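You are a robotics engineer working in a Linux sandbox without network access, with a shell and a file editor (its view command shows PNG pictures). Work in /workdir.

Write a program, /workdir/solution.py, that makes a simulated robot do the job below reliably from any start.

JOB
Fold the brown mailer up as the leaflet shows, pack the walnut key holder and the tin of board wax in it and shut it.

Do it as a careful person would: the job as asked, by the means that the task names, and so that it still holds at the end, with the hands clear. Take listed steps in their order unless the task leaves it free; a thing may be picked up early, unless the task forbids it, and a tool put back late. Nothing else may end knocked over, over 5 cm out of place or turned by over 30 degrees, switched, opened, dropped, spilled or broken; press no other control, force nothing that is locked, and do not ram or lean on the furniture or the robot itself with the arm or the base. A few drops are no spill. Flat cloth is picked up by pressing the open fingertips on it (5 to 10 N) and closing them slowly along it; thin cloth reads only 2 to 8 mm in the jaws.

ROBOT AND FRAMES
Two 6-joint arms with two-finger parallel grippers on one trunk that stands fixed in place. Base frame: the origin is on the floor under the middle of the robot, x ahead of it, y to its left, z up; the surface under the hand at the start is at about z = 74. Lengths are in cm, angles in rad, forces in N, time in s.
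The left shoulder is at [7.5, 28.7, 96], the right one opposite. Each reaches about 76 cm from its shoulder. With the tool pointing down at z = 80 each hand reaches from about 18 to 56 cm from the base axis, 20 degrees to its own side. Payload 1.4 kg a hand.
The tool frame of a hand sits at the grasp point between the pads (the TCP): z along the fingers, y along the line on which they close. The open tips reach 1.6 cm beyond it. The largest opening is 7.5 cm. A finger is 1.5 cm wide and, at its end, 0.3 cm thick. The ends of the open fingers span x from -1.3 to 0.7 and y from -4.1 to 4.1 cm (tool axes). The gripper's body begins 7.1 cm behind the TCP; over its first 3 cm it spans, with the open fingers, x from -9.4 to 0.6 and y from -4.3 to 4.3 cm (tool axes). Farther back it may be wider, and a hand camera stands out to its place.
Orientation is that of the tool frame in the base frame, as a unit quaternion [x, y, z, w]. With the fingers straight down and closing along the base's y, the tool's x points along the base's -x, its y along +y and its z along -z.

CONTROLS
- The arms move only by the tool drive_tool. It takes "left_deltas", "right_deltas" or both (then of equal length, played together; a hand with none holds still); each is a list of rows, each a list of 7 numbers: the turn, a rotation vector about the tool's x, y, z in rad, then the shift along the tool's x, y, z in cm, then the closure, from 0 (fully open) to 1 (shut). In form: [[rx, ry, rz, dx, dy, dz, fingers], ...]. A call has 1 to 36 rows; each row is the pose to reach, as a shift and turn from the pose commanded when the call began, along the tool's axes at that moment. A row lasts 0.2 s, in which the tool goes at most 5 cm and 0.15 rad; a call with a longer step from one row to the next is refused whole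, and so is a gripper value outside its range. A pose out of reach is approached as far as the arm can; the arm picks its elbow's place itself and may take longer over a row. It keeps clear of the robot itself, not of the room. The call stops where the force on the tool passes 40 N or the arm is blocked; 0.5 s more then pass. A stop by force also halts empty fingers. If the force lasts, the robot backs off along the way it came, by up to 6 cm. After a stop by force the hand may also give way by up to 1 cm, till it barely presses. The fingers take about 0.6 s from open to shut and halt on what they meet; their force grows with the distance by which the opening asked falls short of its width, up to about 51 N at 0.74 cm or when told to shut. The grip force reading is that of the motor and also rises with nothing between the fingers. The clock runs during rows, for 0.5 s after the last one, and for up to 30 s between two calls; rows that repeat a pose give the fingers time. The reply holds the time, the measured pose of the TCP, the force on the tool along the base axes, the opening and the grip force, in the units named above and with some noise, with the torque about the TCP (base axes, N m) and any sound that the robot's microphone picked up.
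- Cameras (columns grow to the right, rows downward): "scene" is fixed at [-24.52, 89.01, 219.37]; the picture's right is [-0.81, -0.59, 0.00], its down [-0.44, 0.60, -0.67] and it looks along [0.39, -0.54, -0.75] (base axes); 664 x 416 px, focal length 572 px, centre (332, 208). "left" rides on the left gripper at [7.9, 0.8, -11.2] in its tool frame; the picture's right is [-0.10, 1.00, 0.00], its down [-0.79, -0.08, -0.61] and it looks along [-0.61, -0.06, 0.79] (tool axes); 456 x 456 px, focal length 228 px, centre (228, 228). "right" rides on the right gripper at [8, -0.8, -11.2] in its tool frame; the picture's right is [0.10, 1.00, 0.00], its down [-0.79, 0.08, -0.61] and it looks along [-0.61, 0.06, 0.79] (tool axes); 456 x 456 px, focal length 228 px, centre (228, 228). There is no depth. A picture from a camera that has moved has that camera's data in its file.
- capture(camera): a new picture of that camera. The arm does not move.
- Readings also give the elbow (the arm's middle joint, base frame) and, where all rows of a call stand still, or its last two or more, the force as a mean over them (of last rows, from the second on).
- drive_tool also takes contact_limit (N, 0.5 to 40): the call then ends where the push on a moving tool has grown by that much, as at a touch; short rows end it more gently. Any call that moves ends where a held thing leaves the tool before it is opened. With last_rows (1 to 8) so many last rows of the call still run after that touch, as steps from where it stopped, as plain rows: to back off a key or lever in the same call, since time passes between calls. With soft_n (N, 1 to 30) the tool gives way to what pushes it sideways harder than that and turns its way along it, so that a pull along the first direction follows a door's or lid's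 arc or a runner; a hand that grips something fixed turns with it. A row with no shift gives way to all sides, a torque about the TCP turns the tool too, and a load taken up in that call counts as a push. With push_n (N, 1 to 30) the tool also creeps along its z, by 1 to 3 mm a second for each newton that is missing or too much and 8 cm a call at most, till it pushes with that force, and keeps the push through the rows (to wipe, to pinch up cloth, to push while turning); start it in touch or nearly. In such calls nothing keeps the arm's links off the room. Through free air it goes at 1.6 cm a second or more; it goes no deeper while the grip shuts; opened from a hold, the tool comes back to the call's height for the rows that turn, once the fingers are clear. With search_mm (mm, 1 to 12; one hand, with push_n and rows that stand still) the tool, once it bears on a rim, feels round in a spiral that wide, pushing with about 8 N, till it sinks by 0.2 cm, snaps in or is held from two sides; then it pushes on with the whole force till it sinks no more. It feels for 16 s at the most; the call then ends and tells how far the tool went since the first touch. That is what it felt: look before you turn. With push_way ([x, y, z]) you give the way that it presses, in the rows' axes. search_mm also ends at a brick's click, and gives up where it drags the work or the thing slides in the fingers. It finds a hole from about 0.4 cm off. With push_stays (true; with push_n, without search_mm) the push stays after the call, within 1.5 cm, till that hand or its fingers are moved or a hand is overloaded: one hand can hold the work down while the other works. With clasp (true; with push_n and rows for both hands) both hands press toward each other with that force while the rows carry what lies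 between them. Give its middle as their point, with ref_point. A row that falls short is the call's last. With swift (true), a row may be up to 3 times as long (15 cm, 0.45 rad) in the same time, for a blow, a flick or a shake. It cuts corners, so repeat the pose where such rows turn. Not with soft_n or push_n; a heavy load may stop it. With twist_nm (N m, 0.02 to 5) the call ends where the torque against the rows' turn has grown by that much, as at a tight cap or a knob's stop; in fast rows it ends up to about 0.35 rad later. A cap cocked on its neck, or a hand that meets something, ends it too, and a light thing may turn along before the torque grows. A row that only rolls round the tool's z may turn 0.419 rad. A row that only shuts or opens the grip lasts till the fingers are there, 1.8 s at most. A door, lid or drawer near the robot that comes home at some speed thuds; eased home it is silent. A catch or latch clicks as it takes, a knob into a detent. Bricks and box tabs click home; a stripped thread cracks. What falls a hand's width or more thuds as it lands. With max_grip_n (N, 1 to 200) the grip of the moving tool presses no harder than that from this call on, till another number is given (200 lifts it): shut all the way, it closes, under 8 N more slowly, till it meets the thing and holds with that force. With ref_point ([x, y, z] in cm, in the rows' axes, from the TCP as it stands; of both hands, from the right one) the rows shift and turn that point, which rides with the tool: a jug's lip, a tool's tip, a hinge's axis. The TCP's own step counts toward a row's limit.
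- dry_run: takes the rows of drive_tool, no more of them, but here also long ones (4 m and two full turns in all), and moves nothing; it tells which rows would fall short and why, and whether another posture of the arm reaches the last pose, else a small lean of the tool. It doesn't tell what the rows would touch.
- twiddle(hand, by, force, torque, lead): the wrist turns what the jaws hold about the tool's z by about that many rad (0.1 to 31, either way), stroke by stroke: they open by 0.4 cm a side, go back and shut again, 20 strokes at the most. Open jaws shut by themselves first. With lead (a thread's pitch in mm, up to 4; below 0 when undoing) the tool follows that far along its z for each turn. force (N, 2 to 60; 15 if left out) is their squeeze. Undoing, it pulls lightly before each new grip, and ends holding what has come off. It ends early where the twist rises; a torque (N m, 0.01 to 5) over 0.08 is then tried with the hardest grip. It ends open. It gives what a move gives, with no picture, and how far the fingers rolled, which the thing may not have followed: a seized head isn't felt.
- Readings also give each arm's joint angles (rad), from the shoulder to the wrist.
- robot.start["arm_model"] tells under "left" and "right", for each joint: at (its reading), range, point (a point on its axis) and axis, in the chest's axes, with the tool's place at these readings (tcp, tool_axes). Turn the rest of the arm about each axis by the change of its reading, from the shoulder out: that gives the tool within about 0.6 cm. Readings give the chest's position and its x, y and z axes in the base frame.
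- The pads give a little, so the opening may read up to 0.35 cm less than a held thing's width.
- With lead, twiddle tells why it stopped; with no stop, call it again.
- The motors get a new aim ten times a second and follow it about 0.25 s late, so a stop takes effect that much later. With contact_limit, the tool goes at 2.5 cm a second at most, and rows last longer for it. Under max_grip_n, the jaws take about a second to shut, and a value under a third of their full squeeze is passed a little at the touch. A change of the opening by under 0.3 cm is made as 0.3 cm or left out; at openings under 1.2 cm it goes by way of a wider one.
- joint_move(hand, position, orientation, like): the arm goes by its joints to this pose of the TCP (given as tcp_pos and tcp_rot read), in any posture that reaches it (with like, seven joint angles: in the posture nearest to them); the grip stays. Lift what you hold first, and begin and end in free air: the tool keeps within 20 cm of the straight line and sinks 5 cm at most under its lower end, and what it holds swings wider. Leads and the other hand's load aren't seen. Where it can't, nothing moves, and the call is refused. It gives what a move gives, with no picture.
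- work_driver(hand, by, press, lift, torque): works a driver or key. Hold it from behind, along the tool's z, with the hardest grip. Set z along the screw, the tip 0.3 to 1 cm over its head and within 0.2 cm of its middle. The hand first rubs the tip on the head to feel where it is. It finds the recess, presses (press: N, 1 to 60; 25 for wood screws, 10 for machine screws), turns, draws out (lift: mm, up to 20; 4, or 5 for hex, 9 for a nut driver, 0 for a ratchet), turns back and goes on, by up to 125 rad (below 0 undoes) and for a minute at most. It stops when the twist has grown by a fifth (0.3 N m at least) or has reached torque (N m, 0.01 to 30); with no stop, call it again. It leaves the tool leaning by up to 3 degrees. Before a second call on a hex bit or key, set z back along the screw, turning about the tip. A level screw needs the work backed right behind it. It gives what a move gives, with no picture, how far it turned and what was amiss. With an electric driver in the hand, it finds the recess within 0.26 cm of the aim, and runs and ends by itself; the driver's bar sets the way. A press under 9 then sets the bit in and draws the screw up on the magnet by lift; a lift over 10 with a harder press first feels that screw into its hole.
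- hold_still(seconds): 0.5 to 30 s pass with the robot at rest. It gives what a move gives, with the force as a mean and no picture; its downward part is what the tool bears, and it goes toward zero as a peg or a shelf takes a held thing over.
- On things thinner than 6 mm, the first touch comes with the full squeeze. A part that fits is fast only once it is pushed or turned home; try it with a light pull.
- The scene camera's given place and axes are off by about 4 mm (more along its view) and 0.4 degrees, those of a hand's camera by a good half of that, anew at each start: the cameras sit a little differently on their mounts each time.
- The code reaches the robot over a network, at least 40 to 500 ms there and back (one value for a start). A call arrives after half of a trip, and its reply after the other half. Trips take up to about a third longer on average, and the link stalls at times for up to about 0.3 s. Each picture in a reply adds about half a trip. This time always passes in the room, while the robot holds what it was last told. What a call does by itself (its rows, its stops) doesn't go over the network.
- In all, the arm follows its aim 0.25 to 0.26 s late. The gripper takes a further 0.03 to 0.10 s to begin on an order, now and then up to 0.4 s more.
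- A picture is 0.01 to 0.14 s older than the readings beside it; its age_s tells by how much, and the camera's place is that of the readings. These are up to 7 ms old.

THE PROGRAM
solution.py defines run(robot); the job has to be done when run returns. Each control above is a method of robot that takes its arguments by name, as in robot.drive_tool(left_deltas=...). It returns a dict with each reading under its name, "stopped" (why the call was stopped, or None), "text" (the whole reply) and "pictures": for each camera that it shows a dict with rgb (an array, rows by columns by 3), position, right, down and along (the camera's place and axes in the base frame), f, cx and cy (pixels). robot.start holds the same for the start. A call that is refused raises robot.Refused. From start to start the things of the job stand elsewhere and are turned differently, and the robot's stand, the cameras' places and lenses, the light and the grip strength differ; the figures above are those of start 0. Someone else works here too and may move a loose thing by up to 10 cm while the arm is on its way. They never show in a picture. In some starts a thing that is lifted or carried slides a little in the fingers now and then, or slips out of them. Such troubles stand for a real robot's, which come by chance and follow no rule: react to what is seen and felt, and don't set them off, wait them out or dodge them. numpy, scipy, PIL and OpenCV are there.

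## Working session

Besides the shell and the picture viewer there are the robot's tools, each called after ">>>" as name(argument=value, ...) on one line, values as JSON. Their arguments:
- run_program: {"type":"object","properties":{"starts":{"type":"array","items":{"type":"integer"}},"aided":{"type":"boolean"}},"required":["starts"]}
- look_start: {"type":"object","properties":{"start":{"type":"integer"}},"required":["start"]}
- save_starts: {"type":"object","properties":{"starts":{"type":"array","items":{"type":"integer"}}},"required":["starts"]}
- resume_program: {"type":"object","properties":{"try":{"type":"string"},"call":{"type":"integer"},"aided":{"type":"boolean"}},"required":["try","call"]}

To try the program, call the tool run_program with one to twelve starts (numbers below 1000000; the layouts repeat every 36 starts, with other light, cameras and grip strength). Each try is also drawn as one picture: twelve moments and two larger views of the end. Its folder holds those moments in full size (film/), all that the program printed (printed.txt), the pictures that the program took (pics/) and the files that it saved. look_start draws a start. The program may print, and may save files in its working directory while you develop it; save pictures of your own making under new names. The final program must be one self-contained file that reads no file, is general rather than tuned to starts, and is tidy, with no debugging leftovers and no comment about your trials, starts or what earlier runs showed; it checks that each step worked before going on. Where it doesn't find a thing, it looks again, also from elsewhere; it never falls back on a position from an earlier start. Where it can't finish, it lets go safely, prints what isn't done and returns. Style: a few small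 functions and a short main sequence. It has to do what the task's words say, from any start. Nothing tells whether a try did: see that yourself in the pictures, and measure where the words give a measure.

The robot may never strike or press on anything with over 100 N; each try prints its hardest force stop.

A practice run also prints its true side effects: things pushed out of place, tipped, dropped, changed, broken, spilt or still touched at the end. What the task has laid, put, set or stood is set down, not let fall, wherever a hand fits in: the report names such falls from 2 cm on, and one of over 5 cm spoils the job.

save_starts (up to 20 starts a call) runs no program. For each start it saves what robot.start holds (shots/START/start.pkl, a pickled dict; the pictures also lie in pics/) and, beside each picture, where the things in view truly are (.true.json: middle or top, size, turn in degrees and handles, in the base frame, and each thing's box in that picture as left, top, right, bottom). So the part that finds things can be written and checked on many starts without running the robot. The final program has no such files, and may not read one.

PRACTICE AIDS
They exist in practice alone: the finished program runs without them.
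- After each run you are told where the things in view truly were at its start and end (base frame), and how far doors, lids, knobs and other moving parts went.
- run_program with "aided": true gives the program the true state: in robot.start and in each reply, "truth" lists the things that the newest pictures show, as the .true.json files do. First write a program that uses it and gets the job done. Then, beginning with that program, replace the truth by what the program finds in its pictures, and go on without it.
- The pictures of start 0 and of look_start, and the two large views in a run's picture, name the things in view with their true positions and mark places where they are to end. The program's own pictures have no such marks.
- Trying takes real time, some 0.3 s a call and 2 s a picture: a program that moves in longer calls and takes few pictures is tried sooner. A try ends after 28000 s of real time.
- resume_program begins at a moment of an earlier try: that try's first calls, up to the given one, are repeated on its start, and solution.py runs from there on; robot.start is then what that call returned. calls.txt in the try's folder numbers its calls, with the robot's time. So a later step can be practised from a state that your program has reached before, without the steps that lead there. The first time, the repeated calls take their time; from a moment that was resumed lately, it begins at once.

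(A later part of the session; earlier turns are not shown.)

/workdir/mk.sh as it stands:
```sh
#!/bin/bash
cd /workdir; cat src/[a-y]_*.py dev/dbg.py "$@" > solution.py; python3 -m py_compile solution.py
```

```bash
cd /workdir && cat src/h_pack.py src/i_lid.py src/j_job.py
```

```text
def upright(azimuth, lean):
    """A tool that points down, with its camera toward the azimuth and leaning that way."""
    return axes(-bearing(azimuth, 90 - lean), bearing(azimuth))


def overview(hand, x, y):
    """A step to a pose from which the hand's camera sees the table ahead of x, and y out to its own side."""
    return swing(hand, dict(at=vec(x, -hand.side * y, TABLE + 21), tool=upright(180 + 20 * hand.side, 14)), 7.5)


def find(cell, hand, item):
    for x, y in ((28, 32), (38, 44), (28, 52), (24, 22), (42, 24), (28, 40)):
        cell.move({hand: [overview(hand, x, y)]}, max_grip_n=200)
        if item.spotted(cell.picture(hand.name)) or item.spotted(cell.picture('scene')):
            return
    raise Stuck(f'the {item} is not to be seen')


def grasp_pose(hand, item):
    """The first grasp across an item that the hand reaches clear of the trunk, and how far it leans."""
    azimuths = range(180, 320, 15) if item.round else (item.yaw, item.yaw + 180)
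    for slack in (0.04, 0.25):
        for lean, azimuth in product(item.leans, azimuths):
            pose = dict(at=item.place + 0.6 * UP, tool=upright(azimuth, lean), point=(0, 0, 1.3))
            if all(hand.fits(pose['at'] + height * UP, pose['tool'], slack + height / 60) for height in (0, 5, 10)):
                return pose, lean
    raise Stuck(f'the {item} is out of reach')


def pick(cell, hand, item):
    """Look at an item from just above, grip it and lift it a little. The tool's point then lies under it."""
    if item.place is None:
        find(cell, hand, item)
    for _ in range(4):
        hover = grasp_pose(hand, item)[0]
        cell.move({hand: [swing(hand, dict(hover, at=hover['at'] + 10 * UP), 7.5), dict(at=hover['at'] + 6 * UP)]}, max_grip_n=200)
        cell.settle(hand, 1, 0.2)
        if not item.spotted(cell.picture(hand.name)):
            find(cell, hand, item)
            continue
        pose, lean = grasp_pose(hand, item)
        cell.told('seen', item)
        if np.linalg.norm(pose['at'] - hover['at']) < 3 and np.linalg.norm(rotvec(pose['tool'] @ hover['tool'].T)) < 0.4:
            cell.move({hand: [dict(pose, at=pose['at'] + 2.5 * UP)]}, 1.5)
            cell.settle(hand, 1, 0.15)
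            cell.move({hand: [pose]}, 0.7)
            cell.move({hand: [dict(gap=0, rows=6)]}, max_grip_n=25)
            at, tool = hand.pose()
            item.origin = item.place
            convey(cell, hand, item, [dict(point=hand.point - tool.T @ UP * (at[2] - TABLE), at=vec(*at[:2], TABLE + 2))], 1.5)
            return lean
    raise Stuck(f'the {item} is not found again')


def convey(cell, hand, item, steps, speed=3.0):
    """Move with an item in the fingers, and check that it is still there."""
    cell.move({hand: steps}, speed)
    hand.load = item if abs(hand.width - item.width) < 0.6 else None
    if not hand.load:
        item.place = None
        raise Stuck(f'the {item} is not in the {hand.name} hand')


def put(cell, hand, rest, shove=0.0):
    """Lower the hand's load till it stands, slide it on by the shove, and let go."""
    item = hand.load
    convey(cell, hand, item, [dict(at=rest), dict(push=-2 * UP, rows=2), dict(at=rest + shove, rows=3)], 1)
    (at, tool), hand.load, item.place = hand.aimed(), None, rest + shove
    cell.move({hand: [dict(gap=item.width + 1.2, rows=4), dict(at=at - 11 * tool[:, 2])]}, 1.5, max_grip_n=200)
    hand.trim = np.zeros(6)


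def in_the_way(cell, item):
    """Whether an item lies where the blank sweeps as it is slid and folded."""
    goal = cell.bench + (6, 2)
    middles = vec(goal, (cell.bench[0], MIDDLE), (goal + cell.mailer.at(0, 5, 0)[:2]) / 2)
    return item.origin is None and np.linalg.norm(item.place[:2] - middles, axis=1).min() < 28 + item.size[0] / 2


def park(cell, hand):
    """Move the hand's item out to its side."""
    item = cell.wares[hand]
    if item.place is None:
        return find(cell, hand, item)
    lean = pick(cell, hand, item)
    x, y = max(35 + (lean - item.leans[0]) / 3, cell.table.edge + 8), MIDDLE - 40 if item.round else cell.bench[1] + 40
    spot = cell.table.nearest_free((max(x, 34), MIDDLE - 30 * hand.side) if locked(cell, hand) else (x, y), 2 + item.size[0] / 2)
    convey(cell, hand, item, [dict(at=spot + 2.5 * UP, tool=upright(180 + 40 * item.round, lean))])
    cell.settle(hand, 1, 0.2)
    put(cell, hand, spot)
    item.yaw = 0


def pack(cell, hand):
    """Set the key holder along the back wall, or the tin before it, clear of where the tuck and the wings come down."""
    item = cell.wares[hand]
    bring(cell, hand, cell.benched(-90, y=MIDDLE))
    if item.place is not None and grasp_pose(hand, item)[1] != item.leans[0]:
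        park(cell, hand)
    lean, mailer = pick(cell, hand, item), cell.mailer
    v, shove = (-2.5, 0.9) if item.round else (3.0, 0)
    tool = upright(mailer.yaw - 90, lean) if item.round else turn(mailer.way(1, 0, 0), 17) @ upright(mailer.yaw + 180, lean)
    convey(cell, hand, item, [dict(at=mailer.at(22 * hand.side, -4, 3.5), tool=upright(180 + 30 * hand.side, lean))])
    cell.look()
    convey(cell, hand, item, [dict(at=cell.mailer.at(20 * hand.side, -5, 9.5)), dict(at=cell.mailer.at(10 * hand.side, -6, 9.5), tool=tool), dict(at=cell.mailer.at(0, -3, 9.5))])
    cell.look()
    rest = cell.mailer.at(0, v, CARD / 2 + abs(tool[2, 1]) * item.width / 2)
    convey(cell, hand, item, [dict(at=rest + cell.mailer.way(0, -v / 6, 6.5))], 1.5)
    cell.settle(hand, 1, 0.15)
    put(cell, hand, rest, cell.mailer.way(0, shove, 0))
    item.packed = True
def fold_wing(cell, hand):
    """Push a wing round with one finger while the other goes behind the lid, and squeeze the two together."""
    holder = cell.other(hand)
    bring(cell, holder, cell.benched(-90 - 20 * hand.side, y=2), 1.5)
    take(cell, holder, face_grip('lid', holder.side, 4.5, 21.8, -130, 90))
    carry(cell, [cell.mailer], 4)
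    cell.look(1, 3, 0.2, {'lid': 4})
    cell.note('clamped', holder)
    side, wing, start = hand.side, ('wing', hand.side), cell.mailer

    def step(angle):
        azimuth, state = np.interp(angle, (90, 180), (38, 0)), start.bent(wing, angle)
        touch, gap = state.on(wing, 12.7 * side, 19.2, -CARD / 2), np.interp(angle, (30, 90, 180), (3, 6, 0.6))
        if angle >= 90:
            gap = 8.3 * np.cos(np.radians(angle / 2))
        across = state.way(*bearing(azimuth - 90) * (side, 1, 1))
        return dict(at=touch - across * gap / 2, tool=slanted(state, side, azimuth, 50), point=TIP, gap=gap, rows=2)

    approach(cell, hand, step(-30), 3, 6)
    cell.move({hand: [step(a) for a in sweep(-30, 175)] + [dict(gap=0, rows=3)]}, 1.5)
    caught = 1.5 * CARD < hand.width < 4 * CARD
    cell.move({hand: [step(a) for a in sweep(175, 90, 20)] + [dict(gap=7.5, rows=2), backed(dict(step(90), gap=7.5), 9)]}, 1.5)
    if not caught:
        raise Stuck(f'the {hand.name} hand missed the wing')
    cell.mailer = start.bent(wing, rest_angle(cell, 178))
    stand_by(cell, hand)
    let_go(cell, holder, back=10)


def fold_tuck(cell, hand, most=112):
    """Grip the tuck and bend it, with the lid leaning back so that the hand needn't go low."""
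    hold_front(cell, cell.right, 140)
    bear_down(cell, cell.benched(-85, y=MIDDLE))
    take(cell, hand, face_grip('tuck', hand.side, 1.5, 26, -130, 90))
    start, rest = cell.mailer, rest_angle(cell, most)
    bent = start.bent('tuck', most).bent('lid', -17)
    carry(cell, between(start, bent))
    cell.see('bent', hand)
    carry(cell, between(bent, start.bent('tuck', rest).bent('lid', 0)))
    let_go(cell, hand)
    stand_by(cell, hand)
    bear_down(cell, cell.benched(-102, y=9))


def round_tuck(state, side, panel, pitch, gap):
    """The step that sets one finger on the tuck or on the lid, the other lying a gap away across their crease."""
    across, out = state.way(0, np.cos(np.radians(pitch)), np.sin(np.radians(pitch))), state.way(side, 0, 0)
    at = state.on('tuck', side, 26.6, -0.3) + across * gap / 2 if panel == 'tuck' else state.on('lid', side, 21.2, -CARD / 2) - across * gap / 2
    return dict(at=at, tool=axes(side * np.cross(across, out) - 0.47 * out, out), point=TIP, gap=gap, rows=2)


def lower_lid(cell, hand):
    """Press down on the tuck till the lid is half shut, with the wings going in."""
    start = cell.mailer.bent('tuck', min(cell.mailer['tuck'], rest_angle(cell, 120)))
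    states = [start.bent('tuck', start['tuck'] - 15)] + [start.bent('tuck', start['tuck'] + 10).bent('lid', a) for a in sweep(start['lid'] - 8, 50)]
    steps = [round_tuck(state, hand.side, 'tuck', np.interp(state['lid'], (0, 50), (8, 0)), 7.5) for state in states]
    cell.move({hand: [swing(hand, backed(steps[0], 4), 7.5)] + steps}, 1.5, max_grip_n=200)
    cell.mailer = states[-1]
    cell.look(1, 3, creases={'lid': 8, 'tuck': 8})


def stop_behind(cell, hand):
    """Set the shut fingers against the back wall, so that the box can't slide away."""
    pose = dict(at=cell.mailer.at(4.5 * hand.side, 6.7, 3.5), tool=slanted(cell.mailer, hand.side, 8, 42), point=TIP)
    approach(cell, hand, dict(pose, at=pose['at'] + cell.mailer.way(0, 1.5, 0)), 0, 10)
    cell.move({hand: [pose]}, 1)


def tuck_in(cell, hand):
    """Bend the tuck in behind the front wall, and bring the lid down after it."""
    side, stop = hand.side, cell.other(hand)

    def bending(lid, tuck):
        step = round_tuck(cell.mailer.bent('lid', lid).bent('tuck', tuck), side, 'tuck', max(lid + tuck / 2 - 90, 0), np.interp(tuck, (65, 115), (5.2, 3.5)))
        return dict(step, push=cell.mailer.way(0, np.interp(tuck, (70, 110), (0, 3)), 0))

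    cell.move({hand: [bending(np.interp(a, (65, 115), (50, 55)), a) for a in sweep(cell.mailer['tuck'] - 5, 120, 7)], stop: [dict(push=cell.mailer.way(0, -2, 0), rows=12)]}, 1.5)
    cell.mailer = cell.mailer.bent('lid', 55).bent('tuck', 105)
    cell.look(1, 5, creases={'lid': 7, 'tuck': 15})
    cell.note('pinched', hand)
    cell.move({hand: [bending(a, 120) for a in sweep(55, 73, 5)]}, 1.5)
    cell.see('in', hand, ('left', 'right'))
    start, behind = cell.mailer, stop.aimed()[0] + cell.mailer.way(0, 2, 0)
    cell.move({hand: [dict(round_tuck(start.bent('lid', 76), side, 'lid', 27, 4.8), push=-2 * UP, rows=6)],
               stop: [dict(rows=6), dict(at=behind), dict(at=behind + start.way(10 * stop.side, 0, 7))]}, 1.5)
    stand_by(cell, stop)
    cell.mailer = start.bent('lid', 76).bent('tuck', 100)
    cell.look(1, 3, creases={'lid': 5})
    cell.note('held', hand)
    cell.move({hand: [dict(round_tuck(cell.mailer.bent('lid', a), side, 'lid', 22, 5.2), push=-2 * UP) for a in sweep(76, 90, 5)]}, 1.5)
    cell.move({hand: [dict(push=-force * UP, rows=4) for force in (5, 10)]})
    cell.move({hand: [dict(rows=3), dict(at=hand.aimed()[0] + 1.5 * UP, rows=5), dict(at=hand.aimed()[0] + 8 * UP)]})
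    cell.mailer = cell.mailer.bent('lid', 90)


def shut_lid(cell, hand):
    if cell.mailer['lid'] < 25:
        bring(cell, cell.right, cell.benched(-102, y=9), 2.5)
    lower_lid(cell, hand)
    cell.note('lowered', hand)
    stop_behind(cell, cell.other(hand))
    tuck_in(cell, hand)


def press_lid(cell, hand):
    """Press a nearly shut lid home."""
    pose = dict(at=cell.mailer.at(0, -3.5, 6.45), tool=slanted(cell.mailer, hand.side, 0, 30), point=TIP)
    approach(cell, hand, dict(pose, at=pose['at'] + 3 * UP), 0, 5)
    cell.move({hand: [dict(pose, push=-force * UP, rows=5) for force in (2, 8, 14)]}, 0.7)
    cell.move({hand: [dict(rows=3), dict(at=pose['at'] + 8 * UP)]})
def survey(cell):
    """Find the blank, learn the arms' errors from several views of it, and choose a working place with room."""
    cell.move({hand: [overview(hand, 28, 28)] for hand in cell.hands.values()})
    views = [cell.picture(camera) for camera in (*cell.hands, 'scene')]
    for view in views[:2]:
        cell.find_fingertips(view)
    cell.search(views)
    cell.note('found')
    middle = np.clip(cell.mailer.at(0, 3, 0)[1], -4, 12)
    for x, y, z, yaw, lean in ((36, 20, 94, 0, 20), (35, 14, 86, 50, 25), (39, 16, 88, -45, 30), (30, 18, 84, 0, 10)):
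        cell.move({hand: [dict(at=vec(x, middle - hand.side * y, z), tool=turn((0, -1, 0), lean) @ turn((hand.side, 0, 0), 0.6 * lean) @ upright(180 + hand.side * yaw, 0))]
                   for hand in cell.hands.values()})
        views += cell.look(0.1, 0.3, 0.02)
        for view in views[-2:]:
            if view.camera != 'scene':
                cell.find_fingertips(view)
    for view in views:
        view.eye, view.axes, _ = view.locate()
    cell.table = TableMap(views, cell.mailer)
    x = max(40, cell.table.edge + 10.5)
    cell.bench = vec(x, next((y for y in range(8, 18, 2) if cell.table.room_at(x + 7, y - 8) > 21), 18))
    for item in cell.wares.values():
        any(map(item.spotted, views))


def withdraw(cell, doubts):
    """Set down and let go of whatever is held, draw both hands back and see how the mailer lies."""
    for hand in cell.hands.values():
        with suppress(Stuck):
            if hand.load:
                put(cell, hand, hand.load.origin)
            elif hand.hold:
                carry(cell, between(cell.mailer, cell.mailer.laid()))
    for hand in cell.hands.values():
        at = hand.pose(TIP)[0]
        with suppress(Stuck):
            if hand.hold or at[2] < TABLE + 10 or np.linalg.norm(at - cell.mailer.at(0, 3, 12)) < 15:
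                let_go(cell, hand, hand.width + 3 if hand.hold else hand.gap)
    stand_by(cell, *cell.hands.values())
    for hand in cell.hands.values():
        if hand.adrift:
            cell.anchor(hand)
    cell.mailer = cell.mailer.laid()
    wings = {('wing', side): 9 for side in (1, -1) if cell.mailer['lid'] < 25}
    cell.look(1.5, 5, 0.1, {'back': 3, 'lid': 3, **wings, **doubts})


def steps_left(cell):
    """The steps that the mailer still calls for, in their order: the function, its hand and the creases that it bends."""
    mailer, loose = cell.mailer, [hand for hand in cell.hands.values() if not locked(cell, hand)]
    if max(mailer[ear, side] for ear, side in product(('front ear', 'back ear'), (1, -1))) < 45:
        if mailer['front'] < 8:
            yield from ((park, hand, []) for hand, item in cell.wares.items() if item.place is None or in_the_way(cell, item))
        if mailer['front'] < 55:
            yield fold_front, cell.left, ['front']
        if mailer['back'] < 62:
            yield fold_back, cell.left, ['back', ('back ear', -1), 'front']
        if mailer['front'] < 84:
            yield stand_front, cell.right, ['front']
    for hand in loose:
        ears = [('back ear', hand.side), ('front ear', hand.side)]
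        if min(mailer[ear] for ear in ears) < 66:
            yield turn_ears_in, hand, ears
    yield from ((fold_side, hand, [('outer', hand.side), ('top', hand.side), ('inner', hand.side), 'back']) for hand in loose)
    yield from ((pack, hand, []) for hand, item in cell.wares.items() if not item.packed)
    if mailer['lid'] < 25:
        yield from ((fold_wing, hand, [('wing', hand.side), 'lid']) for hand in (cell.right, cell.left) if mailer['wing', hand.side] < 70)
        if mailer['tuck'] < 35:
            yield fold_tuck, cell.left, ['tuck', 'lid']
    if mailer['lid'] < 68:
        yield shut_lid, cell.left, ['lid']
    if mailer['lid'] < 87:
        yield press_lid, cell.left, ['lid']


def attempt(cell, step, hand, creases):
    """Try a step. Whatever comes of it, end with the hands clear and the mailer seen."""
    doubt = 7
    try:
        step(cell, hand)
    except (Stuck, cell.robot.Refused) as trouble:
        doubt = 30
        cell.told(trouble)
    for _ in range(3):
        with suppress(Stuck, cell.robot.Refused):
            return withdraw(cell, dict.fromkeys(creases, doubt))
        doubt = 30
    raise Stuck('the mailer is lost from sight')


def work(cell):
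    tries = Counter()
    while step := next(steps_left(cell), None):
        tries[step[:2]] += 1
        if tries[step[:2]] > 4:
            raise Stuck(f'{step[0].__name__.replace("_", " ")} fails')
        attempt(cell, *step)
```

```bash
cd /workdir && cat src/c_wares.py && ./mk.sh exp/g1.py && ls exp && cat dev/nt.sh
```

```text
CELL_SIZE = 0.2
TOP_VIEW = np.stack(np.meshgrid(np.arange(12, 80, CELL_SIZE), np.arange(-70, 80, CELL_SIZE), TABLE), -1)[:, :, 0]


class TableMap:
    """The table's near edge, and how far each place is from the other edges and from what stands on the table."""

    def __init__(self, views, blank):
        tan = np.array([view.sample(view.tan, view.project(TOP_VIEW)[0]) for view in views])
        top = (np.sum(tan < 0.2, 0) > 0.15 * np.sum(~np.isnan(tan), 0)) | (panel_at((TOP_VIEW - blank.place) @ blank.axes) >= 0)
        self.edge = TOP_VIEW[0, np.argmax(top.mean(0) > 0.45), 0]
        top = cv2.morphologyEx(np.uint8(top | (TOP_VIEW[..., 0] < self.edge + 2)), cv2.MORPH_CLOSE, np.ones((41, 41)))
        self.room = cv2.distanceTransform(top, cv2.DIST_L2, 5) * CELL_SIZE

    def room_at(self, x, y):
        return self.room[tuple(np.int32((vec(x, y) - TOP_VIEW[0, 0, :2]) / CELL_SIZE)[::-1])]

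    def nearest_free(self, wish, room):
        """The place nearest to the wish that has this much room around it."""
        cost = np.linalg.norm(TOP_VIEW[..., :2] - wish, axis=2) + 5 * (room - np.minimum(self.room, TOP_VIEW[..., 0] - self.edge)).clip(0)
        return TOP_VIEW[np.unravel_index(cost.argmin(), cost.shape)]


class Item:
    """A thing to be packed, and where it was seen.

    The hand takes it across its width at one of the leans, of which the first suits the packing.
    It is known by a patch of this size, at this level over the table, that passes the test for its colour."""

    def __init__(self, name, width, leans, size, level, coloured):
        self.name, self.width, self.leans, self.size, self.level, self.coloured = name, width, leans, vec(*size), level, coloured
        self.round, self.place, self.origin, self.yaw, self.packed = size[0] == size[1], None, None, 0.0, False

    def __str__(self):
        return self.name

    def spotted(self, view):
        """Take the item's place from the view, if that shows all of it. Where it was last seen, glare may hide its colour."""
        red, green, blue = np.moveaxis(np.log(view.rgb + 4), 2, 0)
        table, pixels = red - blue <= np.percentile(red - blue, 20), view.project(TOP_VIEW + self.level * UP)[0]
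        warm, pink, light = (view.sample(part - np.median(part[table]), pixels) for part in (red - blue, red + blue - 2 * green, green))
        own, glare = self.coloured(warm, pink), (np.abs(warm - 0.3) < 0.16) & (light > 0)
        return self.outlined(own) or self.place is not None and self.outlined(own | glare & (np.linalg.norm(TOP_VIEW - self.place, axis=2) < self.size[0] / 2 + 3))

    def outlined(self, mask):
        mask = cv2.morphologyEx(cv2.morphologyEx(np.uint8(mask), cv2.MORPH_CLOSE, np.ones((7, 7))), cv2.MORPH_OPEN, np.ones((5, 5)))
        for outline in sorted(cv2.findContours(mask, cv2.RETR_EXTERNAL, cv2.CHAIN_APPROX_NONE)[0], key=cv2.contourArea, reverse=True):
            middle, sides, yaw = cv2.minAreaRect(TOP_VIEW[outline[:, 0, 1], outline[:, 0, 0], :2].astype(np.float32))
            excess = np.sort(sides)[::-1] - self.size
            if np.all((excess > -0.7) & (excess < 2.3)) and cv2.contourArea(outline) * CELL_SIZE ** 2 > 0.65 * np.prod(sides):
                self.place, self.yaw = vec(*middle, TABLE), yaw + 90 * (sides[0] < sides[1])
                return True
        return False


def wares():
    """The key holder by its red-brown wood, and the tin by its green label."""
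    return (Item('key holder', 4.2, (10, 22, 34, -8, -22), (12, 4.2), 0.9, lambda warm, pink: (warm > 0.35) & (pink > 0.03)),
            Item('tin', 5.4, (22, 0, -15), (4.7, 4.7), 1.8, lambda warm, pink: (warm < 0.55) & (pink < -0.2)))
e1.py
e2.py
e3.py
e4.py
e5.py
e6.py
e7.py
e8.py
f1.py
f2.py
f3.py
g1.py
g2.py
g3.py
k1.py
k10.py
k11.py
k12.py
k2.py
k3.py
k4.py
k5.py
k6.py
k7.py
k8.py
k9.py
loud.py
peek.py
w1.py
w2.py
#!/bin/bash
# nt.sh RUN lo hi : notes between calls
awk -F'[][]' -v lo=$2 -v hi=$3 '/^\[/{n=$2} n>=lo && n<=hi' $(ls -d /workdir/runs/$1* | tail -1)/notes.txt | cut -c1-${4:-230}
```

>>> run_program(starts=[21,33,6,1], aided=true)

```text
start 21: the program ran to its end; ended at 962 s after 503 calls; force stops 1, the hardest at 40 N; side effects: none; picture: runs/090_start21/film.png
truly, at the start (base frame, cm): brown mailer middle [45.2, 4.4, 74.1], turned 102.0 degrees; walnut key holder middle [40.9, 31.3, 74.9], turned -176.0 degrees; brown mailer inside top [44.8, 4.4, 74.3], turned 102.0 degrees; tin of board wax middle [48.1, -31.6, 74.9], turned -64.0 degrees; brown mailer right back ear middle [34.0, 14.5, 74.1], turned to 0.0 degrees (shut 90.0, open 0.0); brown mailer right wall top middle [41.8, 20.6, 74.1], turned to 0.0 degrees (shut 90.0, open 0.0); brown mailer right inner wall middle [41.1, 24.0, 74.1], turned to 0.0 degrees (shut 90.0, open 0.0); brown mailer right outer wall middle [42.5, 17.2, 74.1], turned to -0.0 degrees (shut 90.0, open 0.0); brown mailer right lid wing middle [25.3, 11.6, 74.1], turned to 0.0 degrees (shut 90.0, open 0.0); brown mailer right front ear middle [51.5, 18.1, 74.1], turned to -0.0 degrees (shut 90.0, open 0.0); brown mailer back wall middle [36.3, 2.6, 74.1], turned to -0.0 degrees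 (shut 90.0, open 0.0); brown mailer lid middle [27.6, 0.8, 74.1], turned to -0.0 degrees (shut 90.0, open 0.0); brown mailer front wall middle [54.0, 6.3, 74.1], turned to 0.0 degrees (shut 90.0, open 0.0); brown mailer tuck flap middle [19.2, -0.9, 74.1], turned to -0.0 degrees (shut 90.0, open 0.0); brown mailer left back ear middle [38.9, -9.2, 74.1], turned to 0.0 degrees (shut 90.0, open 0.0); brown mailer left lid wing middle [29.7, -10.0, 74.1], turned to 0.0 degrees (shut 90.0, open 0.0)
truly, at the end (base frame, cm): brown mailer right wall top middle [37.1, 1.0, 80.4], turned to 93.1 degrees (shut 90.0, open 0.0); brown mailer left wall top middle [44.9, 18.3, 80.4], turned to 92.3 degrees (shut 90.0, open 0.0); brown mailer right outer wall middle [36.9, 0.7, 77.3], turned to 89.6 degrees (shut 90.0, open 0.0); brown mailer right lid wing middle [37.6, 1.9, 77.9], turned to 95.1 degrees (shut 90.0, open 0.0); brown mailer right inner wall middle [37.2, 1.3, 77.3], turned to 86.2 degrees (shut 90.0, open 0.0); brown mailer left lid wing middle [44.5, 17.4, 77.9], turned to 95.8 degrees (shut 90.0, open 0.0); brown mailer left outer wall middle [45.0, 18.6, 77.3], turned to 89.6 degrees (shut 90.0, open 0.0); brown mailer left inner wall middle [44.7, 18.0, 77.3], turned to 87.0 degrees (shut 90.0, open 0.0); brown mailer front wall middle [35.6, 12.1, 77.3], turned to 89.2 degrees (shut 90.0, open 0.0); brown mailer lid middle [41.0, 9.6, 80.2], turned to 91.1 degrees (shut 90.0, open 0.0); brown mailer back wall middle [46.3, 7.3, 77.3], turned to 91.2 degrees (shut 90.0, open 0.0)
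truly, parts that move: brown mailer right back ear turns from 90 (shut) to 0 (open) degrees: 0 at the start, -12.5 to 152.9 on the way, 89.5 at the end; brown mailer right wall top turns from 90 (shut) to 0 (open) degrees: 0 at the start, -0.1 to 98.2 on the way, 93.1 at the end; brown mailer right inner wall turns from 90 (shut) to 0 (open) degrees: 0 at the start, -0.1 to 108.2 on the way, 86.2 at the end; brown mailer right outer wall turns from 90 (shut) to 0 (open) degrees: -0 at the start, -0 to 90.2 on the way, 89.6 at the end; brown mailer right lid wing turns from 90 (shut) to 0 (open) degrees: 0 at the start, 0 to 172 on the way, 95.1 at the end; brown mailer right front ear turns from 90 (shut) to 0 (open) degrees: -0 at the start, -56.4 to 155.8 on the way, 89.5 at the end; brown mailer back wall turns from 90 (shut) to 0 (open) degrees: -0 at the start, -0.3 to 148.2 on the way, 91.2 at the end; brown mailer lid turns from 90 (shut) to 0 (open) degrees: -0 at the start, -8.1 to 91.1 on the way, 91.1 at the end
[85] TROUBLE stopped in row 13 (left hand): the force on the tool passed its limit at 40 N (the readings are from after the stop); the commanded pose is now the me ['fold
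DONE

start 33: the program ran to its end; ended at 139 s after 72 calls; force stops 0; side effects: none; picture: runs/090_start33/film.png
truly, at the start (base frame, cm): brown mailer middle [36.1, 10.6, 74.1], turned -107.0 degrees; walnut key holder middle [45.8, 49.0, 74.9], turned 167.0 degrees; brown mailer inside top [36.5, 10.5, 74.3], turned -107.0 degrees; tin of board wax middle [23.8, -29.0, 74.9], turned 170.0 degrees; brown mailer right wall top middle [31.2, -5.2, 74.1], turned to 0.0 degrees (shut 90.0, open 0.0); brown mailer right inner wall middle [30.2, -8.4, 74.1], turned to 0.0 degrees (shut 90.0, open 0.0); brown mailer right outer wall middle [32.3, -1.8, 74.1], turned to -0.0 degrees (shut 90.0, open 0.0); brown mailer right back ear middle [41.1, -3.6, 74.1], turned to 0.0 degrees (shut 90.0, open 0.0); brown mailer right front ear middle [24.0, 1.6, 74.1], turned to -0.0 degrees (shut 90.0, open 0.0); brown mailer right lid wing middle [50.1, -5.2, 74.1], turned to 0.0 degrees (shut 90.0, open 0.0); brown mailer back wall middle [44.7, 7.9, 74.1], turned to -0.0 degrees (shut 90.0, open 0.0); brown mailer front wall middle [27.4, 13.2, 74.1], turned to 0.0 degrees (shut 90.0, open 0.0); brown mailer lid middle [53.2, 5.3, 74.1], turned to -0.0 degrees (shut 90.0, open 0.0); brown mailer tuck flap middle [61.4, 2.8, 74.1], turned to -0.0 degrees (shut 90.0, open 0.0); brown mailer left back ear middle [48.1, 19.6, 74.1], turned to 0.0 degrees (shut 90.0, open 0.0); brown mailer left outer wall middle [39.9, 23.0, 74.1], turned to -0.0 degrees (shut 90.0, open 0.0)
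truly, at the end (base frame, cm): brown mailer middle [43.3, 9.4, 74.2], turned -54.0 degrees; walnut key holder middle [45.8, 49.0, 74.9], turned 167.0 degrees; brown mailer inside top [43.6, 9.6, 74.3], turned -54.0 degrees; tin of board wax middle [23.8, -29.0, 74.9], turned 170.0 degrees; brown mailer left inner wall middle [31.6, 25.5, 74.2], turned to 0.0 degrees (shut 90.0, open 0.0); brown mailer right front ear middle [43.3, -5.6, 74.6], turned to 0.0 degrees (shut 90.0, open 0.0); brown mailer left wall top middle [33.6, 22.7, 74.2], turned to 0.1 degrees (shut 90.0, open 0.0); brown mailer left back ear middle [43.4, 24.4, 74.2], turned to 0.0 degrees (shut 90.0, open 0.0); brown mailer left outer wall middle [35.6, 19.9, 74.2], turned to 0.0 degrees (shut 90.0, open 0.0); brown mailer front wall middle [36.1, 4.1, 74.6], turned to 8.7 degrees (shut 90.0, open 0.0); brown mailer left lid wing middle [51.3, 28.9, 74.2], turned to 0.1 degrees (shut 90.0, open 0.0); brown mailer left front ear middle [29.0, 13.9, 74.6], turned to 0.0 degrees (shut 90.0, open 0.0); brown mailer right outer wall middle [51.0, -1.1, 74.2], turned to 0.1 degrees (shut 90.0, open 0.0); brown mailer right wall top middle [53.1, -3.9, 74.2], turned to 0.0 degrees (shut 90.0, open 0.0); brown mailer right inner wall middle [55.1, -6.7, 74.2], turned to 0.0 degrees (shut 90.0, open 0.0); brown mailer back wall middle [50.6, 14.7, 74.2], turned to -0.0 degrees (shut 90.0, open 0.0)
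truly, parts that move: brown mailer right wall top turns from 90 (shut) to 0 (open) degrees: 0 at the start, 0 to 0.1 on the way, 0 at the end; brown mailer right inner wall turns from 90 (shut) to 0 (open) degrees: 0 at the start, 0 to 0 on the way, 0 at the end; brown mailer right outer wall turns from 90 (shut) to 0 (open) degrees: -0 at the start, -0 to 0.1 on the way, 0.1 at the end; brown mailer right back ear turns from 90 (shut) to 0 (open) degrees: 0 at the start, 0 to 0 on the way, 0 at the end; brown mailer right front ear turns from 90 (shut) to 0 (open) degrees: -0 at the start, -0 to -0 on the way, 0 at the end; brown mailer right lid wing turns from 90 (shut) to 0 (open) degrees: 0 at the start, 0 to 0 on the way, 0 at the end; brown mailer back wall turns from 90 (shut) to 0 (open) degrees: -0 at the start, -0 to -0 on the way, -0 at the end; brown mailer front wall turns from 90 (shut) to 0 (open) degrees: 0 at the start, 0 to 31.2 on the way, 8.7 at the end
[43] TROUBLE left hand out of reach, approached as far as the arm can: row 11 (row 11: the arm would meet the robot's body; short by 0.3 cm and 0.035 rad) ['fold_front:11
[50] TROUBLE left hand out of reach, approached as far as the arm can: row 12 (row 12: the arm would meet the robot's body; short by 0.7 cm and 0.035 rad) ['fold_front:11
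[57] TROUBLE left hand out of reach, approached as far as the arm can: row 12 (row 12: the arm would meet the robot's body; short by 0.8 cm and 0.035 rad) ['fold_front:11
[64] TROUBLE left hand out of reach, approached as far as the arm can: row 12 (row 12: the arm would meet the robot's body; short by 0.7 cm and 0.035 rad) ['fold_front:11
[69] TROUBLE fold front fails ['work:1674']

start 6: the program ran to its end; ended at 934 s after 493 calls; force stops 1, the hardest at 40 N; side effects: none; picture: runs/090_start6/film.png
truly, at the start (base frame, cm): brown mailer middle [34.1, 23.3, 74.1], turned -55.0 degrees; walnut key holder middle [36.2, 57.5, 74.9], turned -48.0 degrees; brown mailer inside top [34.4, 23.5, 74.3], turned -55.0 degrees; tin of board wax middle [34.4, -6.8, 74.9], turned 121.0 degrees; brown mailer right front ear middle [33.8, 8.3, 74.1], turned to -0.0 degrees (shut 90.0, open 0.0); brown mailer front wall middle [26.7, 18.1, 74.1], turned to 0.0 degrees (shut 90.0, open 0.0); brown mailer right outer wall middle [41.6, 12.7, 74.1], turned to -0.0 degrees (shut 90.0, open 0.0); brown mailer right wall top middle [43.6, 9.8, 74.1], turned to 0.0 degrees (shut 90.0, open 0.0); brown mailer right inner wall middle [45.6, 7.0, 74.1], turned to 0.0 degrees (shut 90.0, open 0.0); brown mailer left inner wall middle [22.6, 39.6, 74.1], turned to 0.0 degrees (shut 90.0, open 0.0); brown mailer left wall top middle [24.6, 36.8, 74.1], turned to 0.0 degrees (shut 90.0, open 0.0); brown mailer left front ear middle [19.8, 28.1, 74.1], turned to -0.0 degrees (shut 90.0, open 0.0); brown mailer left outer wall middle [26.6, 33.9, 74.1], turned to -0.0 degrees (shut 90.0, open 0.0); brown mailer right back ear middle [48.4, 18.6, 74.1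], turned to 0.0 degrees (shut 90.0, open 0.0); brown mailer left back ear middle [34.4, 38.4, 74.1], turned to 0.0 degrees (shut 90.0, open 0.0); brown mailer back wall middle [41.5, 28.5, 74.1], turned to -0.0 degrees (shut 90.0, open 0.0)
truly, at the end (base frame, cm): brown mailer middle [43.0, 8.3, 74.1], turned -115.0 degrees; walnut key holder middle [45.2, 7.4, 75.2], turned -110.0 degrees; brown mailer inside top [43.4, 8.1, 74.3], turned -115.0 degrees; tin of board wax middle [40.4, 9.1, 75.2], turned 126.0 degrees; brown mailer right lid wing middle [39.2, 1.0, 81.9], turned to 101.8 degrees (shut 90.0, open 0.0); brown mailer tuck flap middle [37.3, 11.0, 86.5], turned to 46.7 degrees (shut 90.0, open 0.0); brown mailer right wall top middle [38.9, -0.3, 80.4], turned to 93.1 degrees (shut 90.0, open 0.0); brown mailer left lid wing middle [46.3, 15.9, 81.9], turned to 101.6 degrees (shut 90.0, open 0.0); brown mailer right outer wall middle [38.8, -0.6, 77.3], turned to 89.6 degrees (shut 90.0, open 0.0); brown mailer left wall top middle [47.1, 16.9, 80.4], turned to 92.1 degrees (shut 90.0, open 0.0); brown mailer right inner wall middle [39.1, 0.0, 77.3], turned to 86.3 degrees (shut 90.0, open 0.0); brown mailer lid middle [44.0, 7.8, 83.8], turned to 53.6 degrees (shut 90.0, open 0.0); brown mailer left outer wall middle [47.2, 17.2, 77.3], turned to 89.6 degrees (shut 90.0, open 0.0); brown mailer left inner wall middle [46.9, 16.6, 77.3], turned to 87.3 degrees (shut 90.0, open 0.0); brown mailer front wall middle [37.7, 10.8, 77.3], turned to 91.0 degrees (shut 90.0, open 0.0); brown mailer back wall middle [48.3, 5.8, 77.3], turned to 91.1 degrees (shut 90.0, open 0.0)
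truly, parts that move: brown mailer right front ear turns from 90 (shut) to 0 (open) degrees: -0 at the start, -75.2 to 157 on the way, 89.5 at the end; brown mailer front wall turns from 90 (shut) to 0 (open) degrees: 0 at the start, 0 to 160.3 on the way, 91 at the end; brown mailer right outer wall turns from 90 (shut) to 0 (open) degrees: -0 at the start, -2.1 to 90.4 on the way, 89.6 at the end; brown mailer right wall top turns from 90 (shut) to 0 (open) degrees: 0 at the start, -0.3 to 98.4 on the way, 93.1 at the end; brown mailer right inner wall turns from 90 (shut) to 0 (open) degrees: 0 at the start, -0.1 to 110.4 on the way, 86.3 at the end; brown mailer left inner wall turns from 90 (shut) to 0 (open) degrees: 0 at the start, 0 to 110 on the way, 87.3 at the end; brown mailer left wall top turns from 90 (shut) to 0 (open) degrees: 0 at the start, 0 to 98 on the way, 92.1 at the end; brown mailer left front ear turns from 90 (shut) to 0 (open) degrees: -0 at the start, -73.7 to 157.5 on the way, 89.5 at the end
[48] TROUBLE stopped in row 4 (left hand): the force on the tool passed its limit at 40 N (the readings are from after the stop); the commanded pose is now the mea ['fold
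DONE

start 1: the program ran to its end; ended at 921 s after 499 calls; force stops 0; side effects: none; picture: runs/090_start1/film.png
truly, at the start (base frame, cm): brown mailer middle [41.1, 0.3, 74.1], turned -66.0 degrees; walnut key holder middle [58.2, 36.4, 74.9], turned -121.0 degrees; brown mailer inside top [41.5, 0.5, 74.3], turned -66.0 degrees; tin of board wax middle [60.0, -17.2, 74.9], turned 169.0 degrees; brown mailer left inner wall middle [33.0, 18.5, 74.1], turned to 0.0 degrees (shut 90.0, open 0.0); brown mailer right inner wall middle [49.2, -17.8, 74.1], turned to 0.0 degrees (shut 90.0, open 0.0); brown mailer right front ear middle [37.9, -14.4, 74.1], turned to -0.0 degrees (shut 90.0, open 0.0); brown mailer left wall top middle [34.4, 15.4, 74.1], turned to 0.0 degrees (shut 90.0, open 0.0); brown mailer right wall top middle [47.8, -14.7, 74.1], turned to 0.0 degrees (shut 90.0, open 0.0); brown mailer left outer wall middle [35.8, 12.2, 74.1], turned to -0.0 degrees (shut 90.0, open 0.0)
truly, at the end (base frame, cm): brown mailer right wall top middle [37.6, 0.3, 80.4], turned to 93.5 degrees (shut 90.0, open 0.0); brown mailer left wall top middle [45.6, 17.6, 80.4], turned to 92.9 degrees (shut 90.0, open 0.0); brown mailer right outer wall middle [37.5, 0.0, 77.3], turned to 89.6 degrees (shut 90.0, open 0.0); brown mailer right lid wing middle [38.2, 1.4, 77.9], turned to 101.5 degrees (shut 90.0, open 0.0); brown mailer right inner wall middle [37.8, 0.6, 77.3], turned to 85.9 degrees (shut 90.0, open 0.0); brown mailer left lid wing middle [45.1, 16.4, 77.9], turned to 101.4 degrees (shut 90.0, open 0.0); brown mailer left outer wall middle [45.7, 17.9, 77.3], turned to 89.6 degrees (shut 90.0, open 0.0); brown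 mailer left inner wall middle [45.4, 17.2, 77.3], turned to 86.5 degrees (shut 90.0, open 0.0); brown mailer front wall middle [36.2, 11.4, 77.3], turned to 89.2 degrees (shut 90.0, open 0.0); brown mailer lid middle [41.6, 8.9, 80.2], turned to 91.2 degrees (shut 90.0, open 0.0); brown mailer back wall middle [46.9, 6.5, 77.3], turned to 91.1 degrees (shut 90.0, open 0.0)
truly, parts that move: brown mailer left inner wall turns from 90 (shut) to 0 (open) degrees: 0 at the start, 0 to 109.8 on the way, 86.5 at the end; brown mailer right inner wall turns from 90 (shut) to 0 (open) degrees: 0 at the start, 0 to 110.9 on the way, 85.9 at the end; brown mailer right front ear turns from 90 (shut) to 0 (open) degrees: -0 at the start, -73.2 to 150.6 on the way, 89.5 at the end; brown mailer left wall top turns from 90 (shut) to 0 (open) degrees: 0 at the start, 0 to 97.9 on the way, 92.9 at the end; brown mailer right wall top turns from 90 (shut) to 0 (open) degrees: 0 at the start, 0 to 98.2 on the way, 93.5 at the end; brown mailer left outer wall turns from 90 (shut) to 0 (open) degrees: -0 at the start, -0.1 to 90 on the way, 89.6 at the end; brown mailer left front ear turns from 90 (shut) to 0 (open) degrees: -0 at the start, -73.2 to 152.5 on the way, 89.5 at the end; brown mailer left back ear turns from 90 (shut) to 0 (open) degrees: 0 at the start, -25.3 to 155.3 on the way, 89.5 at the end
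[313] TROUBLE the key holder is not in the left hand ['pack:1460', 'convey:1418']
[328] TROUBLE the key holder is not in the left hand ['pack:1457', 'pick:1407', 'convey:1418']
DONE
```

```bash
cd /workdir && grep -n "TROUBLE" runs/090_start*/notes.txt | cut -c1-330; echo; tail -22 runs/090_start6/notes.txt | cut -c1-260
```

```text
runs/090_start1/notes.txt:43:[313] TROUBLE the key holder is not in the left hand ['pack:1460', 'convey:1418']
runs/090_start1/notes.txt:46:[328] TROUBLE the key holder is not in the left hand ['pack:1457', 'pick:1407', 'convey:1418']
runs/090_start21/notes.txt:15:[85] TROUBLE stopped in row 13 (left hand): the force on the tool passed its limit at 40 N (the readings are from after the stop); the commanded pose is now the me ['fold_front:1112', 'pinch_up_front:1033', 'move:654']
runs/090_start33/notes.txt:9:[43] TROUBLE left hand out of reach, approached as far as the arm can: row 11 (row 11: the arm would meet the robot's body; short by 0.3 cm and 0.035 rad) ['fold_front:1116', 'scoop_front:1065', 'move:658']
runs/090_start33/notes.txt:11:[50] TROUBLE left hand out of reach, approached as far as the arm can: row 12 (row 12: the arm would meet the robot's body; short by 0.7 cm and 0.035 rad) ['fold_front:1116', 'scoop_front:1065', 'move:658']
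runs/090_start33/notes.txt:13:[57] TROUBLE left hand out of reach, approached as far as the arm can: row 12 (row 12: the arm would meet the robot's body; short by 0.8 cm and 0.035 rad) ['fold_front:1116', 'scoop_front:1065', 'move:658']
runs/090_start33/notes.txt:15:[64] TROUBLE left hand out of reach, approached as far as the arm can: row 12 (row 12: the arm would meet the robot's body; short by 0.7 cm and 0.035 rad) ['fold_front:1116', 'scoop_front:1065', 'move:658']
runs/090_start33/notes.txt:17:[69] TROUBLE fold front fails ['work:1674']
runs/090_start6/notes.txt:10:[48] TROUBLE stopped in row 4 (left hand): the force on the tool passed its limit at 40 N (the readings are from after the stop); the commanded pose is now the mea ['fold_front:1112', 'pinch_up_front:1030', 'move:654']

   SOUND 260 heard: click, click
[267] == fold_side_l: [43.4 19.2  0.1] -98 t1 true [43.8 19.3  0.1] -98 t0 q[387  69] Rfe=83/82 Rbe=88/80 Lbe=90/84 Lw=1/43
[295] tilted: [40.2 18.3  1.8] -91 t10 true [40.6 18.2  1.8] -91 t10 q[146  10] Rfe=83/82 Rbe=88/79 Lw=-0/38
[299] raised: [40.5 18.   0.2] -90 t1 true [40.7 18.1  0.4] -91 t1 q[94 21] Rfe=83/82 Rbe=88/79 Ro=20/16 Lw=1/38 | tip [20.4 -1.5  3.8] F [-1.  0. -1.] w 0.0
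   SOUND 305 heard: click, click
[309] squeezed: [40.8 18.3  0.1] -90 t0 true [41.1 18.2  0.1] -90 t0 q[180  15] Rt=90/82 Ri=90/97 Lw=1/38 | tip [ 9.9 -5.9  8. ] F [ 0. -1.  3.] w 3.98
[324] == fold_side_r: [40.4  6.7  0.1] -90 t0 true [40.7  6.5  0.1] -90 t0 q[375  24] Lw=33/34
   seen key holder [35.8 57.3] 132 [([36.2, 57.5, 74.9], -48.0)]
[346] == pack_l: [40.4  6.7  0. ] -90 t0 true [40.8  6.5  0.1] -91 t0 q[419   4] Lw=34/34
   seen tin [ 32.6 -24.4] 90 [([32.9, -24.3, 74.9], 161.0)]
   seen tin [ 32.6 -24.2] 0 [([32.9, -24.3, 74.9], 161.0)]
[371] == pack_r: [40.5  6.5  0. ] -90 t0 true [40.8  6.5  0.1] -91 t0 q[414   3] Lw=34/34
[395] clamped: [39.4  2.5  0. ] -107 t1 true [39.8  2.4  0.1] -107 t0 q[346   2] Lw=34/34 | tip [-4.5  7.1 15.9] F [ 1.  0. -4.] w 0.2
[404] == fold_wing_r: [38.9  2.9  0.1] -107 t0 true [39.3  2.7  0.1] -108 t0 q[380   8] Rw=96/102 Lw=32/34
[429] clamped: [40.2  3.   0. ] -74 t1 true [40.4  2.8  0.2] -74 t0 q[255  11] Rw=97/102 Lw=32/34 | tip [ 4.5  6.4 15.5] F [ 0. -1. -2.] w 0.2
[438] == fold_wing_l: [39.9  2.9  0. ] -74 t1 true [40.2  2.7  0.1] -74 t0 q[373   9] Rw=95/102 Lw=92/102
[471] == fold_tuck_l: [40.4  8.9  0. ] -103 t1 true [40.6  8.7  0.1] -103 t0 q[387   0] tuck=54/50 Rw=94/102 Lw=96/102
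[475] lowered: [39.9  8.9  0. ] -104 t0 true [40.2  8.6  0.1] -104 t0 q[283   7] lid=51/51 tuck=62/64 Rw=94/102 Lw=96/102 | tip [-1.1 -1.8 12.5] F [ 1.  0. -1.] w 7.5
[480] pinched: [40.6  8.8  0. ] -109 t0 true [41.2  8.7  0.1] -109 t0 q[171   0] lid=58/58 Rw=94/102 Lw=96/102 | tip [-1.  -3.7 10.7] F [ 1.  7. -5.] w 3.5
[485] held: [41.6  8.7  0.1] -112 t0 true [42.2  8.7  0.1] -115 t0 q[184  63] lid=78/78 tuck=100/53 Rw=94/102 Lw=96/102 | tip [-0.6 -6.   7.3] F [ 0. -1. -1.] w 4.8
[493] == shut_lid_l: [42.8  8.5 -0.1] -115 t1 true [43.   8.3  0.1] -115 t0 q[497 142] lid=90/54 tuck=100/47 Rw=94/102 Lw=96/102
DONE
```

View /workdir/runs/090_start6/film.png

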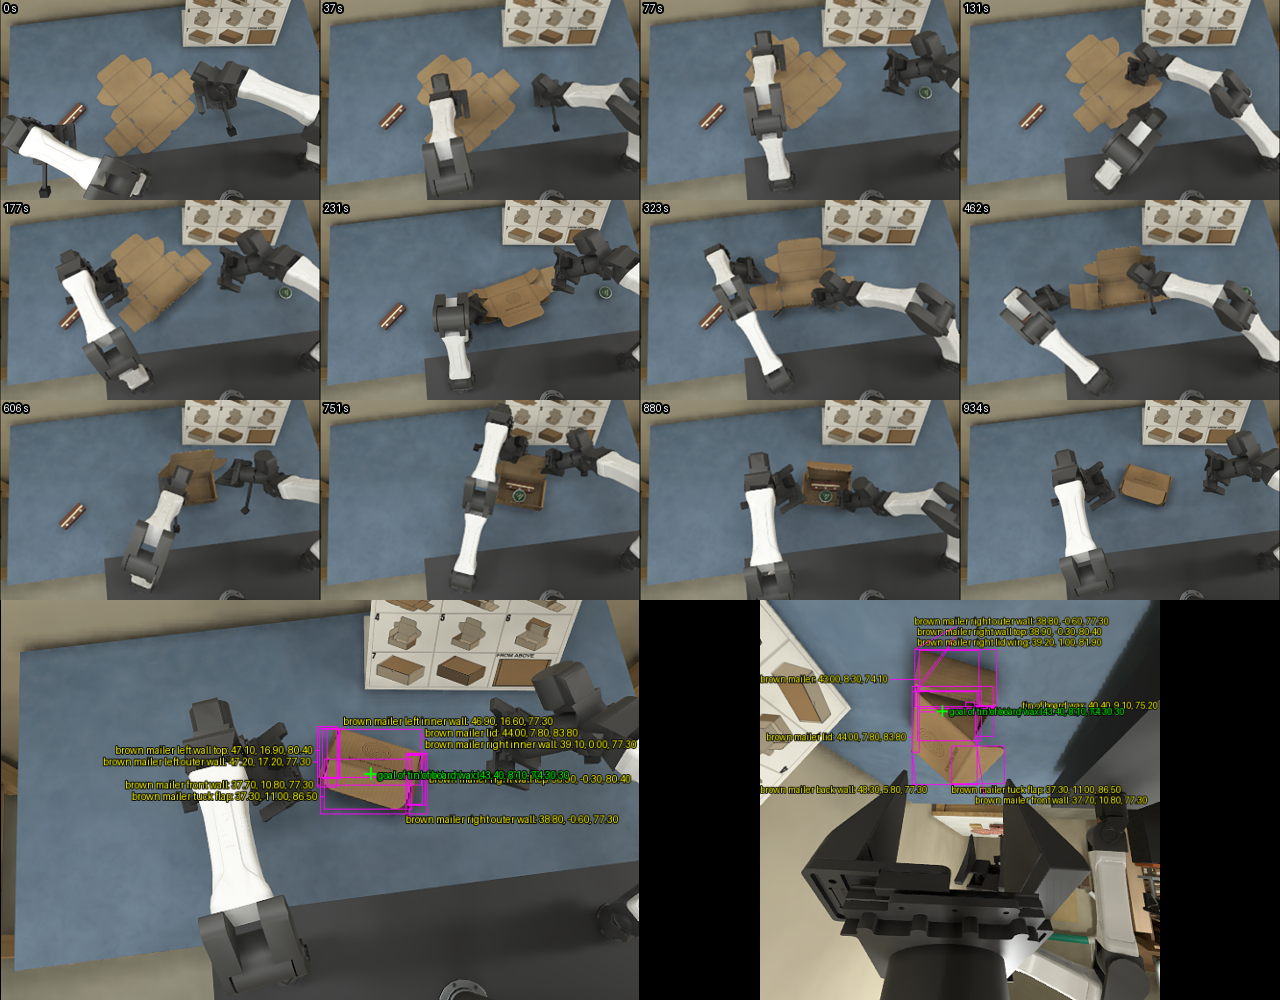

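```bash
cd /workdir && for r in 090_start21 090_start1 077_start5; do tail -6 runs/$r/notes.txt | cut -c1-230; done; cat dev/lg.py; python3 dev/lg.py 090_start6 474 487 | cut -c1-250
```

```text
[482] == fold_tuck_l: [39.9  8.7  0. ] -102 t1 true [39.9  8.9  0.1] -102 t0 q[426   0] tuck=46/51 Rw=93/95 Lw=91/96
[485] lowered: [39.6  8.9  0.1] -102 t0 true [39.6  9.   0.1] -101 t0 q[240   5] lid=49/48 tuck=63/64 Rw=94/95 Lw=91/96 | tip [-0.8 -1.5 13.2] F [ 1. -0. -0.] w 7.49
[490] pinched: [40.6  9.   0.1] -107 t0 true [40.7  9.1  0.1] -108 t0 q[205   1] lid=57/58 tuck=94/98 Rw=93/95 Lw=91/96 | tip [-0.6 -3.8 10.8] F [ 1.  7. -5.] w 3.42
[496] held: [40.8  9.4  0.4] -114 t1 true [41.   9.6  0.1] -114 t0 q[362  52] lid=78/72 tuck=98/102 Rw=93/95 Lw=91/96 | tip [-0.2 -4.3  7.6] F [ 0. -3. -0.] w 4.83
[503] == shut_lid_l: [40.9  9.4  0.1] -114 t1 true [41.   9.6  0.1] -114 t0 q[381   0] tuck=97/88 Rw=93/95 Lw=91/96
DONE
[479] == fold_tuck_l: [40.4  8.5  0.1] -103 t1 true [40.7  8.7  0.1] -103 t0 q[376  17] tuck=51/50 Rw=93/102 Lw=101/102
[482] lowered: [40.4  8.6  0.1] -103 t0 true [40.7  8.7  0.1] -103 t0 q[237   8] lid=49/49 tuck=60/60 Rw=93/102 Lw=104/102 | tip [-1.  -1.6 13. ] F [ 1.  0. -2.] w 7.5
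[487] pinched: [41.2  8.6  0.1] -109 t0 true [41.8  8.6  0.1] -109 t0 q[202   3] lid=56/58 Rw=93/102 Lw=104/102 | tip [-1.  -3.7 10.7] F [ 2.  7. -6.] w 3.44
[492] held: [41.4  8.5  0.1] -114 t1 true [41.7  8.9  0.1] -115 t0 q[284   3] lid=72/72 tuck=100/102 Rw=93/102 Lw=104/101 | tip [-0.6 -4.5  7.8] F [-0. -3.  1.] w 4.85
[499] == shut_lid_l: [41.4  8.7  0. ] -115 t1 true [41.6  8.9  0.1] -115 t0 q[376   0] lid=90/72 tuck=100/102 Rw=93/102 Lw=104/101
DONE
[491] == fold_tuck_l: [39.6  9.5  0.1] -101 t0 true [39.8  9.4  0.1] -101 t0 q[387   5] tuck=54/51 Rw=92/96 Lw=97/102
[494] lowered: [39.4  9.4  0.1] -102 t0 true [39.7  9.3  0.1] -101 t0 q[256  13] lid=48/48 tuck=62/63 Rw=92/96 Lw=96/102 | tip [-0.9 -1.5 13.2] F [ 1.  0. -4.] w 7.49
[499] pinched: [40.3  9.5  0.1] -106 t1 true [40.7  9.3  0.1] -107 t0 q[173   0] lid=59/58 Rw=92/96 Lw=96/102 | tip [-0.8 -3.8 10.7] F [ 1.  5. -3.] w 3.43
[504] held: [40.7  9.7  0.1] -111 t1 true [41.1  9.7  0.1] -112 t0 q[260   4] lid=75/72 tuck=100/102 Rw=92/96 Lw=96/102 | tip [-0.3 -4.4  7.8] F [ 0. -3. -0.] w 4.82
[511] == shut_lid_l: [40.8  9.9  0.1] -112 t0 true [41.   9.7  0.1] -112 t0 q[368   2] tuck=100/102 Rw=92/96 Lw=96/102
DONE
# python3 dev/lg.py RUN lo hi : readings by call
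exec(open('/workdir/dev/ld.py').read())
L=load(sys.argv[1]); lo,hi=int(sys.argv[2]),int(sys.argv[3])
for n,k,r in L[1:]:
    if r and lo<=r['n']<=hi and n!='capture':
        for h in('left','right'):
            if h+'_deltas' in k: print(r['n'],h[0],len(k[h+'_deltas']),np.array(r[h+'_tcp_pos']),'F',np.array(r[h+'_wrist_force']),'w',r[h+'_grip_width'],r[h+'_grip_force'],(r['stopped'] or '')[:40],[l for l in r['text'].split('\n') if 'sound' in l.lower() or 'hear' in l.lower()])
476 r 11 [46.6  -0.44 80.27] F [-2.2 -1.5  1.8] w 0.0 37.4  []
477 r 5 [45.58  1.4  79.  ] F [1.6 0.  1.1] w 0.0 37.7  []
478 l 22 [37.44 10.63 87.18] F [-1.8  0.2  3. ] w 3.5 1.4  []
478 r 22 [45.6   1.39 78.83] F [ 0.3 -3.3  1.7] w 0.0 37.6  []
481 l 10 [37.2  11.25 84.44] F [-4.1  3.5  5.5] w 3.5 1.0  []
482 l 19 [35.99 11.44 83.64] F [-1.6 -0.2  1.7] w 4.8 0.1  []
482 r 19 [44.29 -8.48 85.54] F [ 1.9  0.5 -1.3] w 0.0 37.6  []
483 r 7 [ 34.91 -10.76  98.44] F [1.7 0.  0.2] w 7.5 0.1  []
486 l 8 [36.8  11.39 82.08] F [-2.7  1.1  7.2] w 5.2 0.1  []
487 l 10 [36.61 11.5  81.8 ] F [-3.2  0.7 15.2] w 5.22 1.3  []
```

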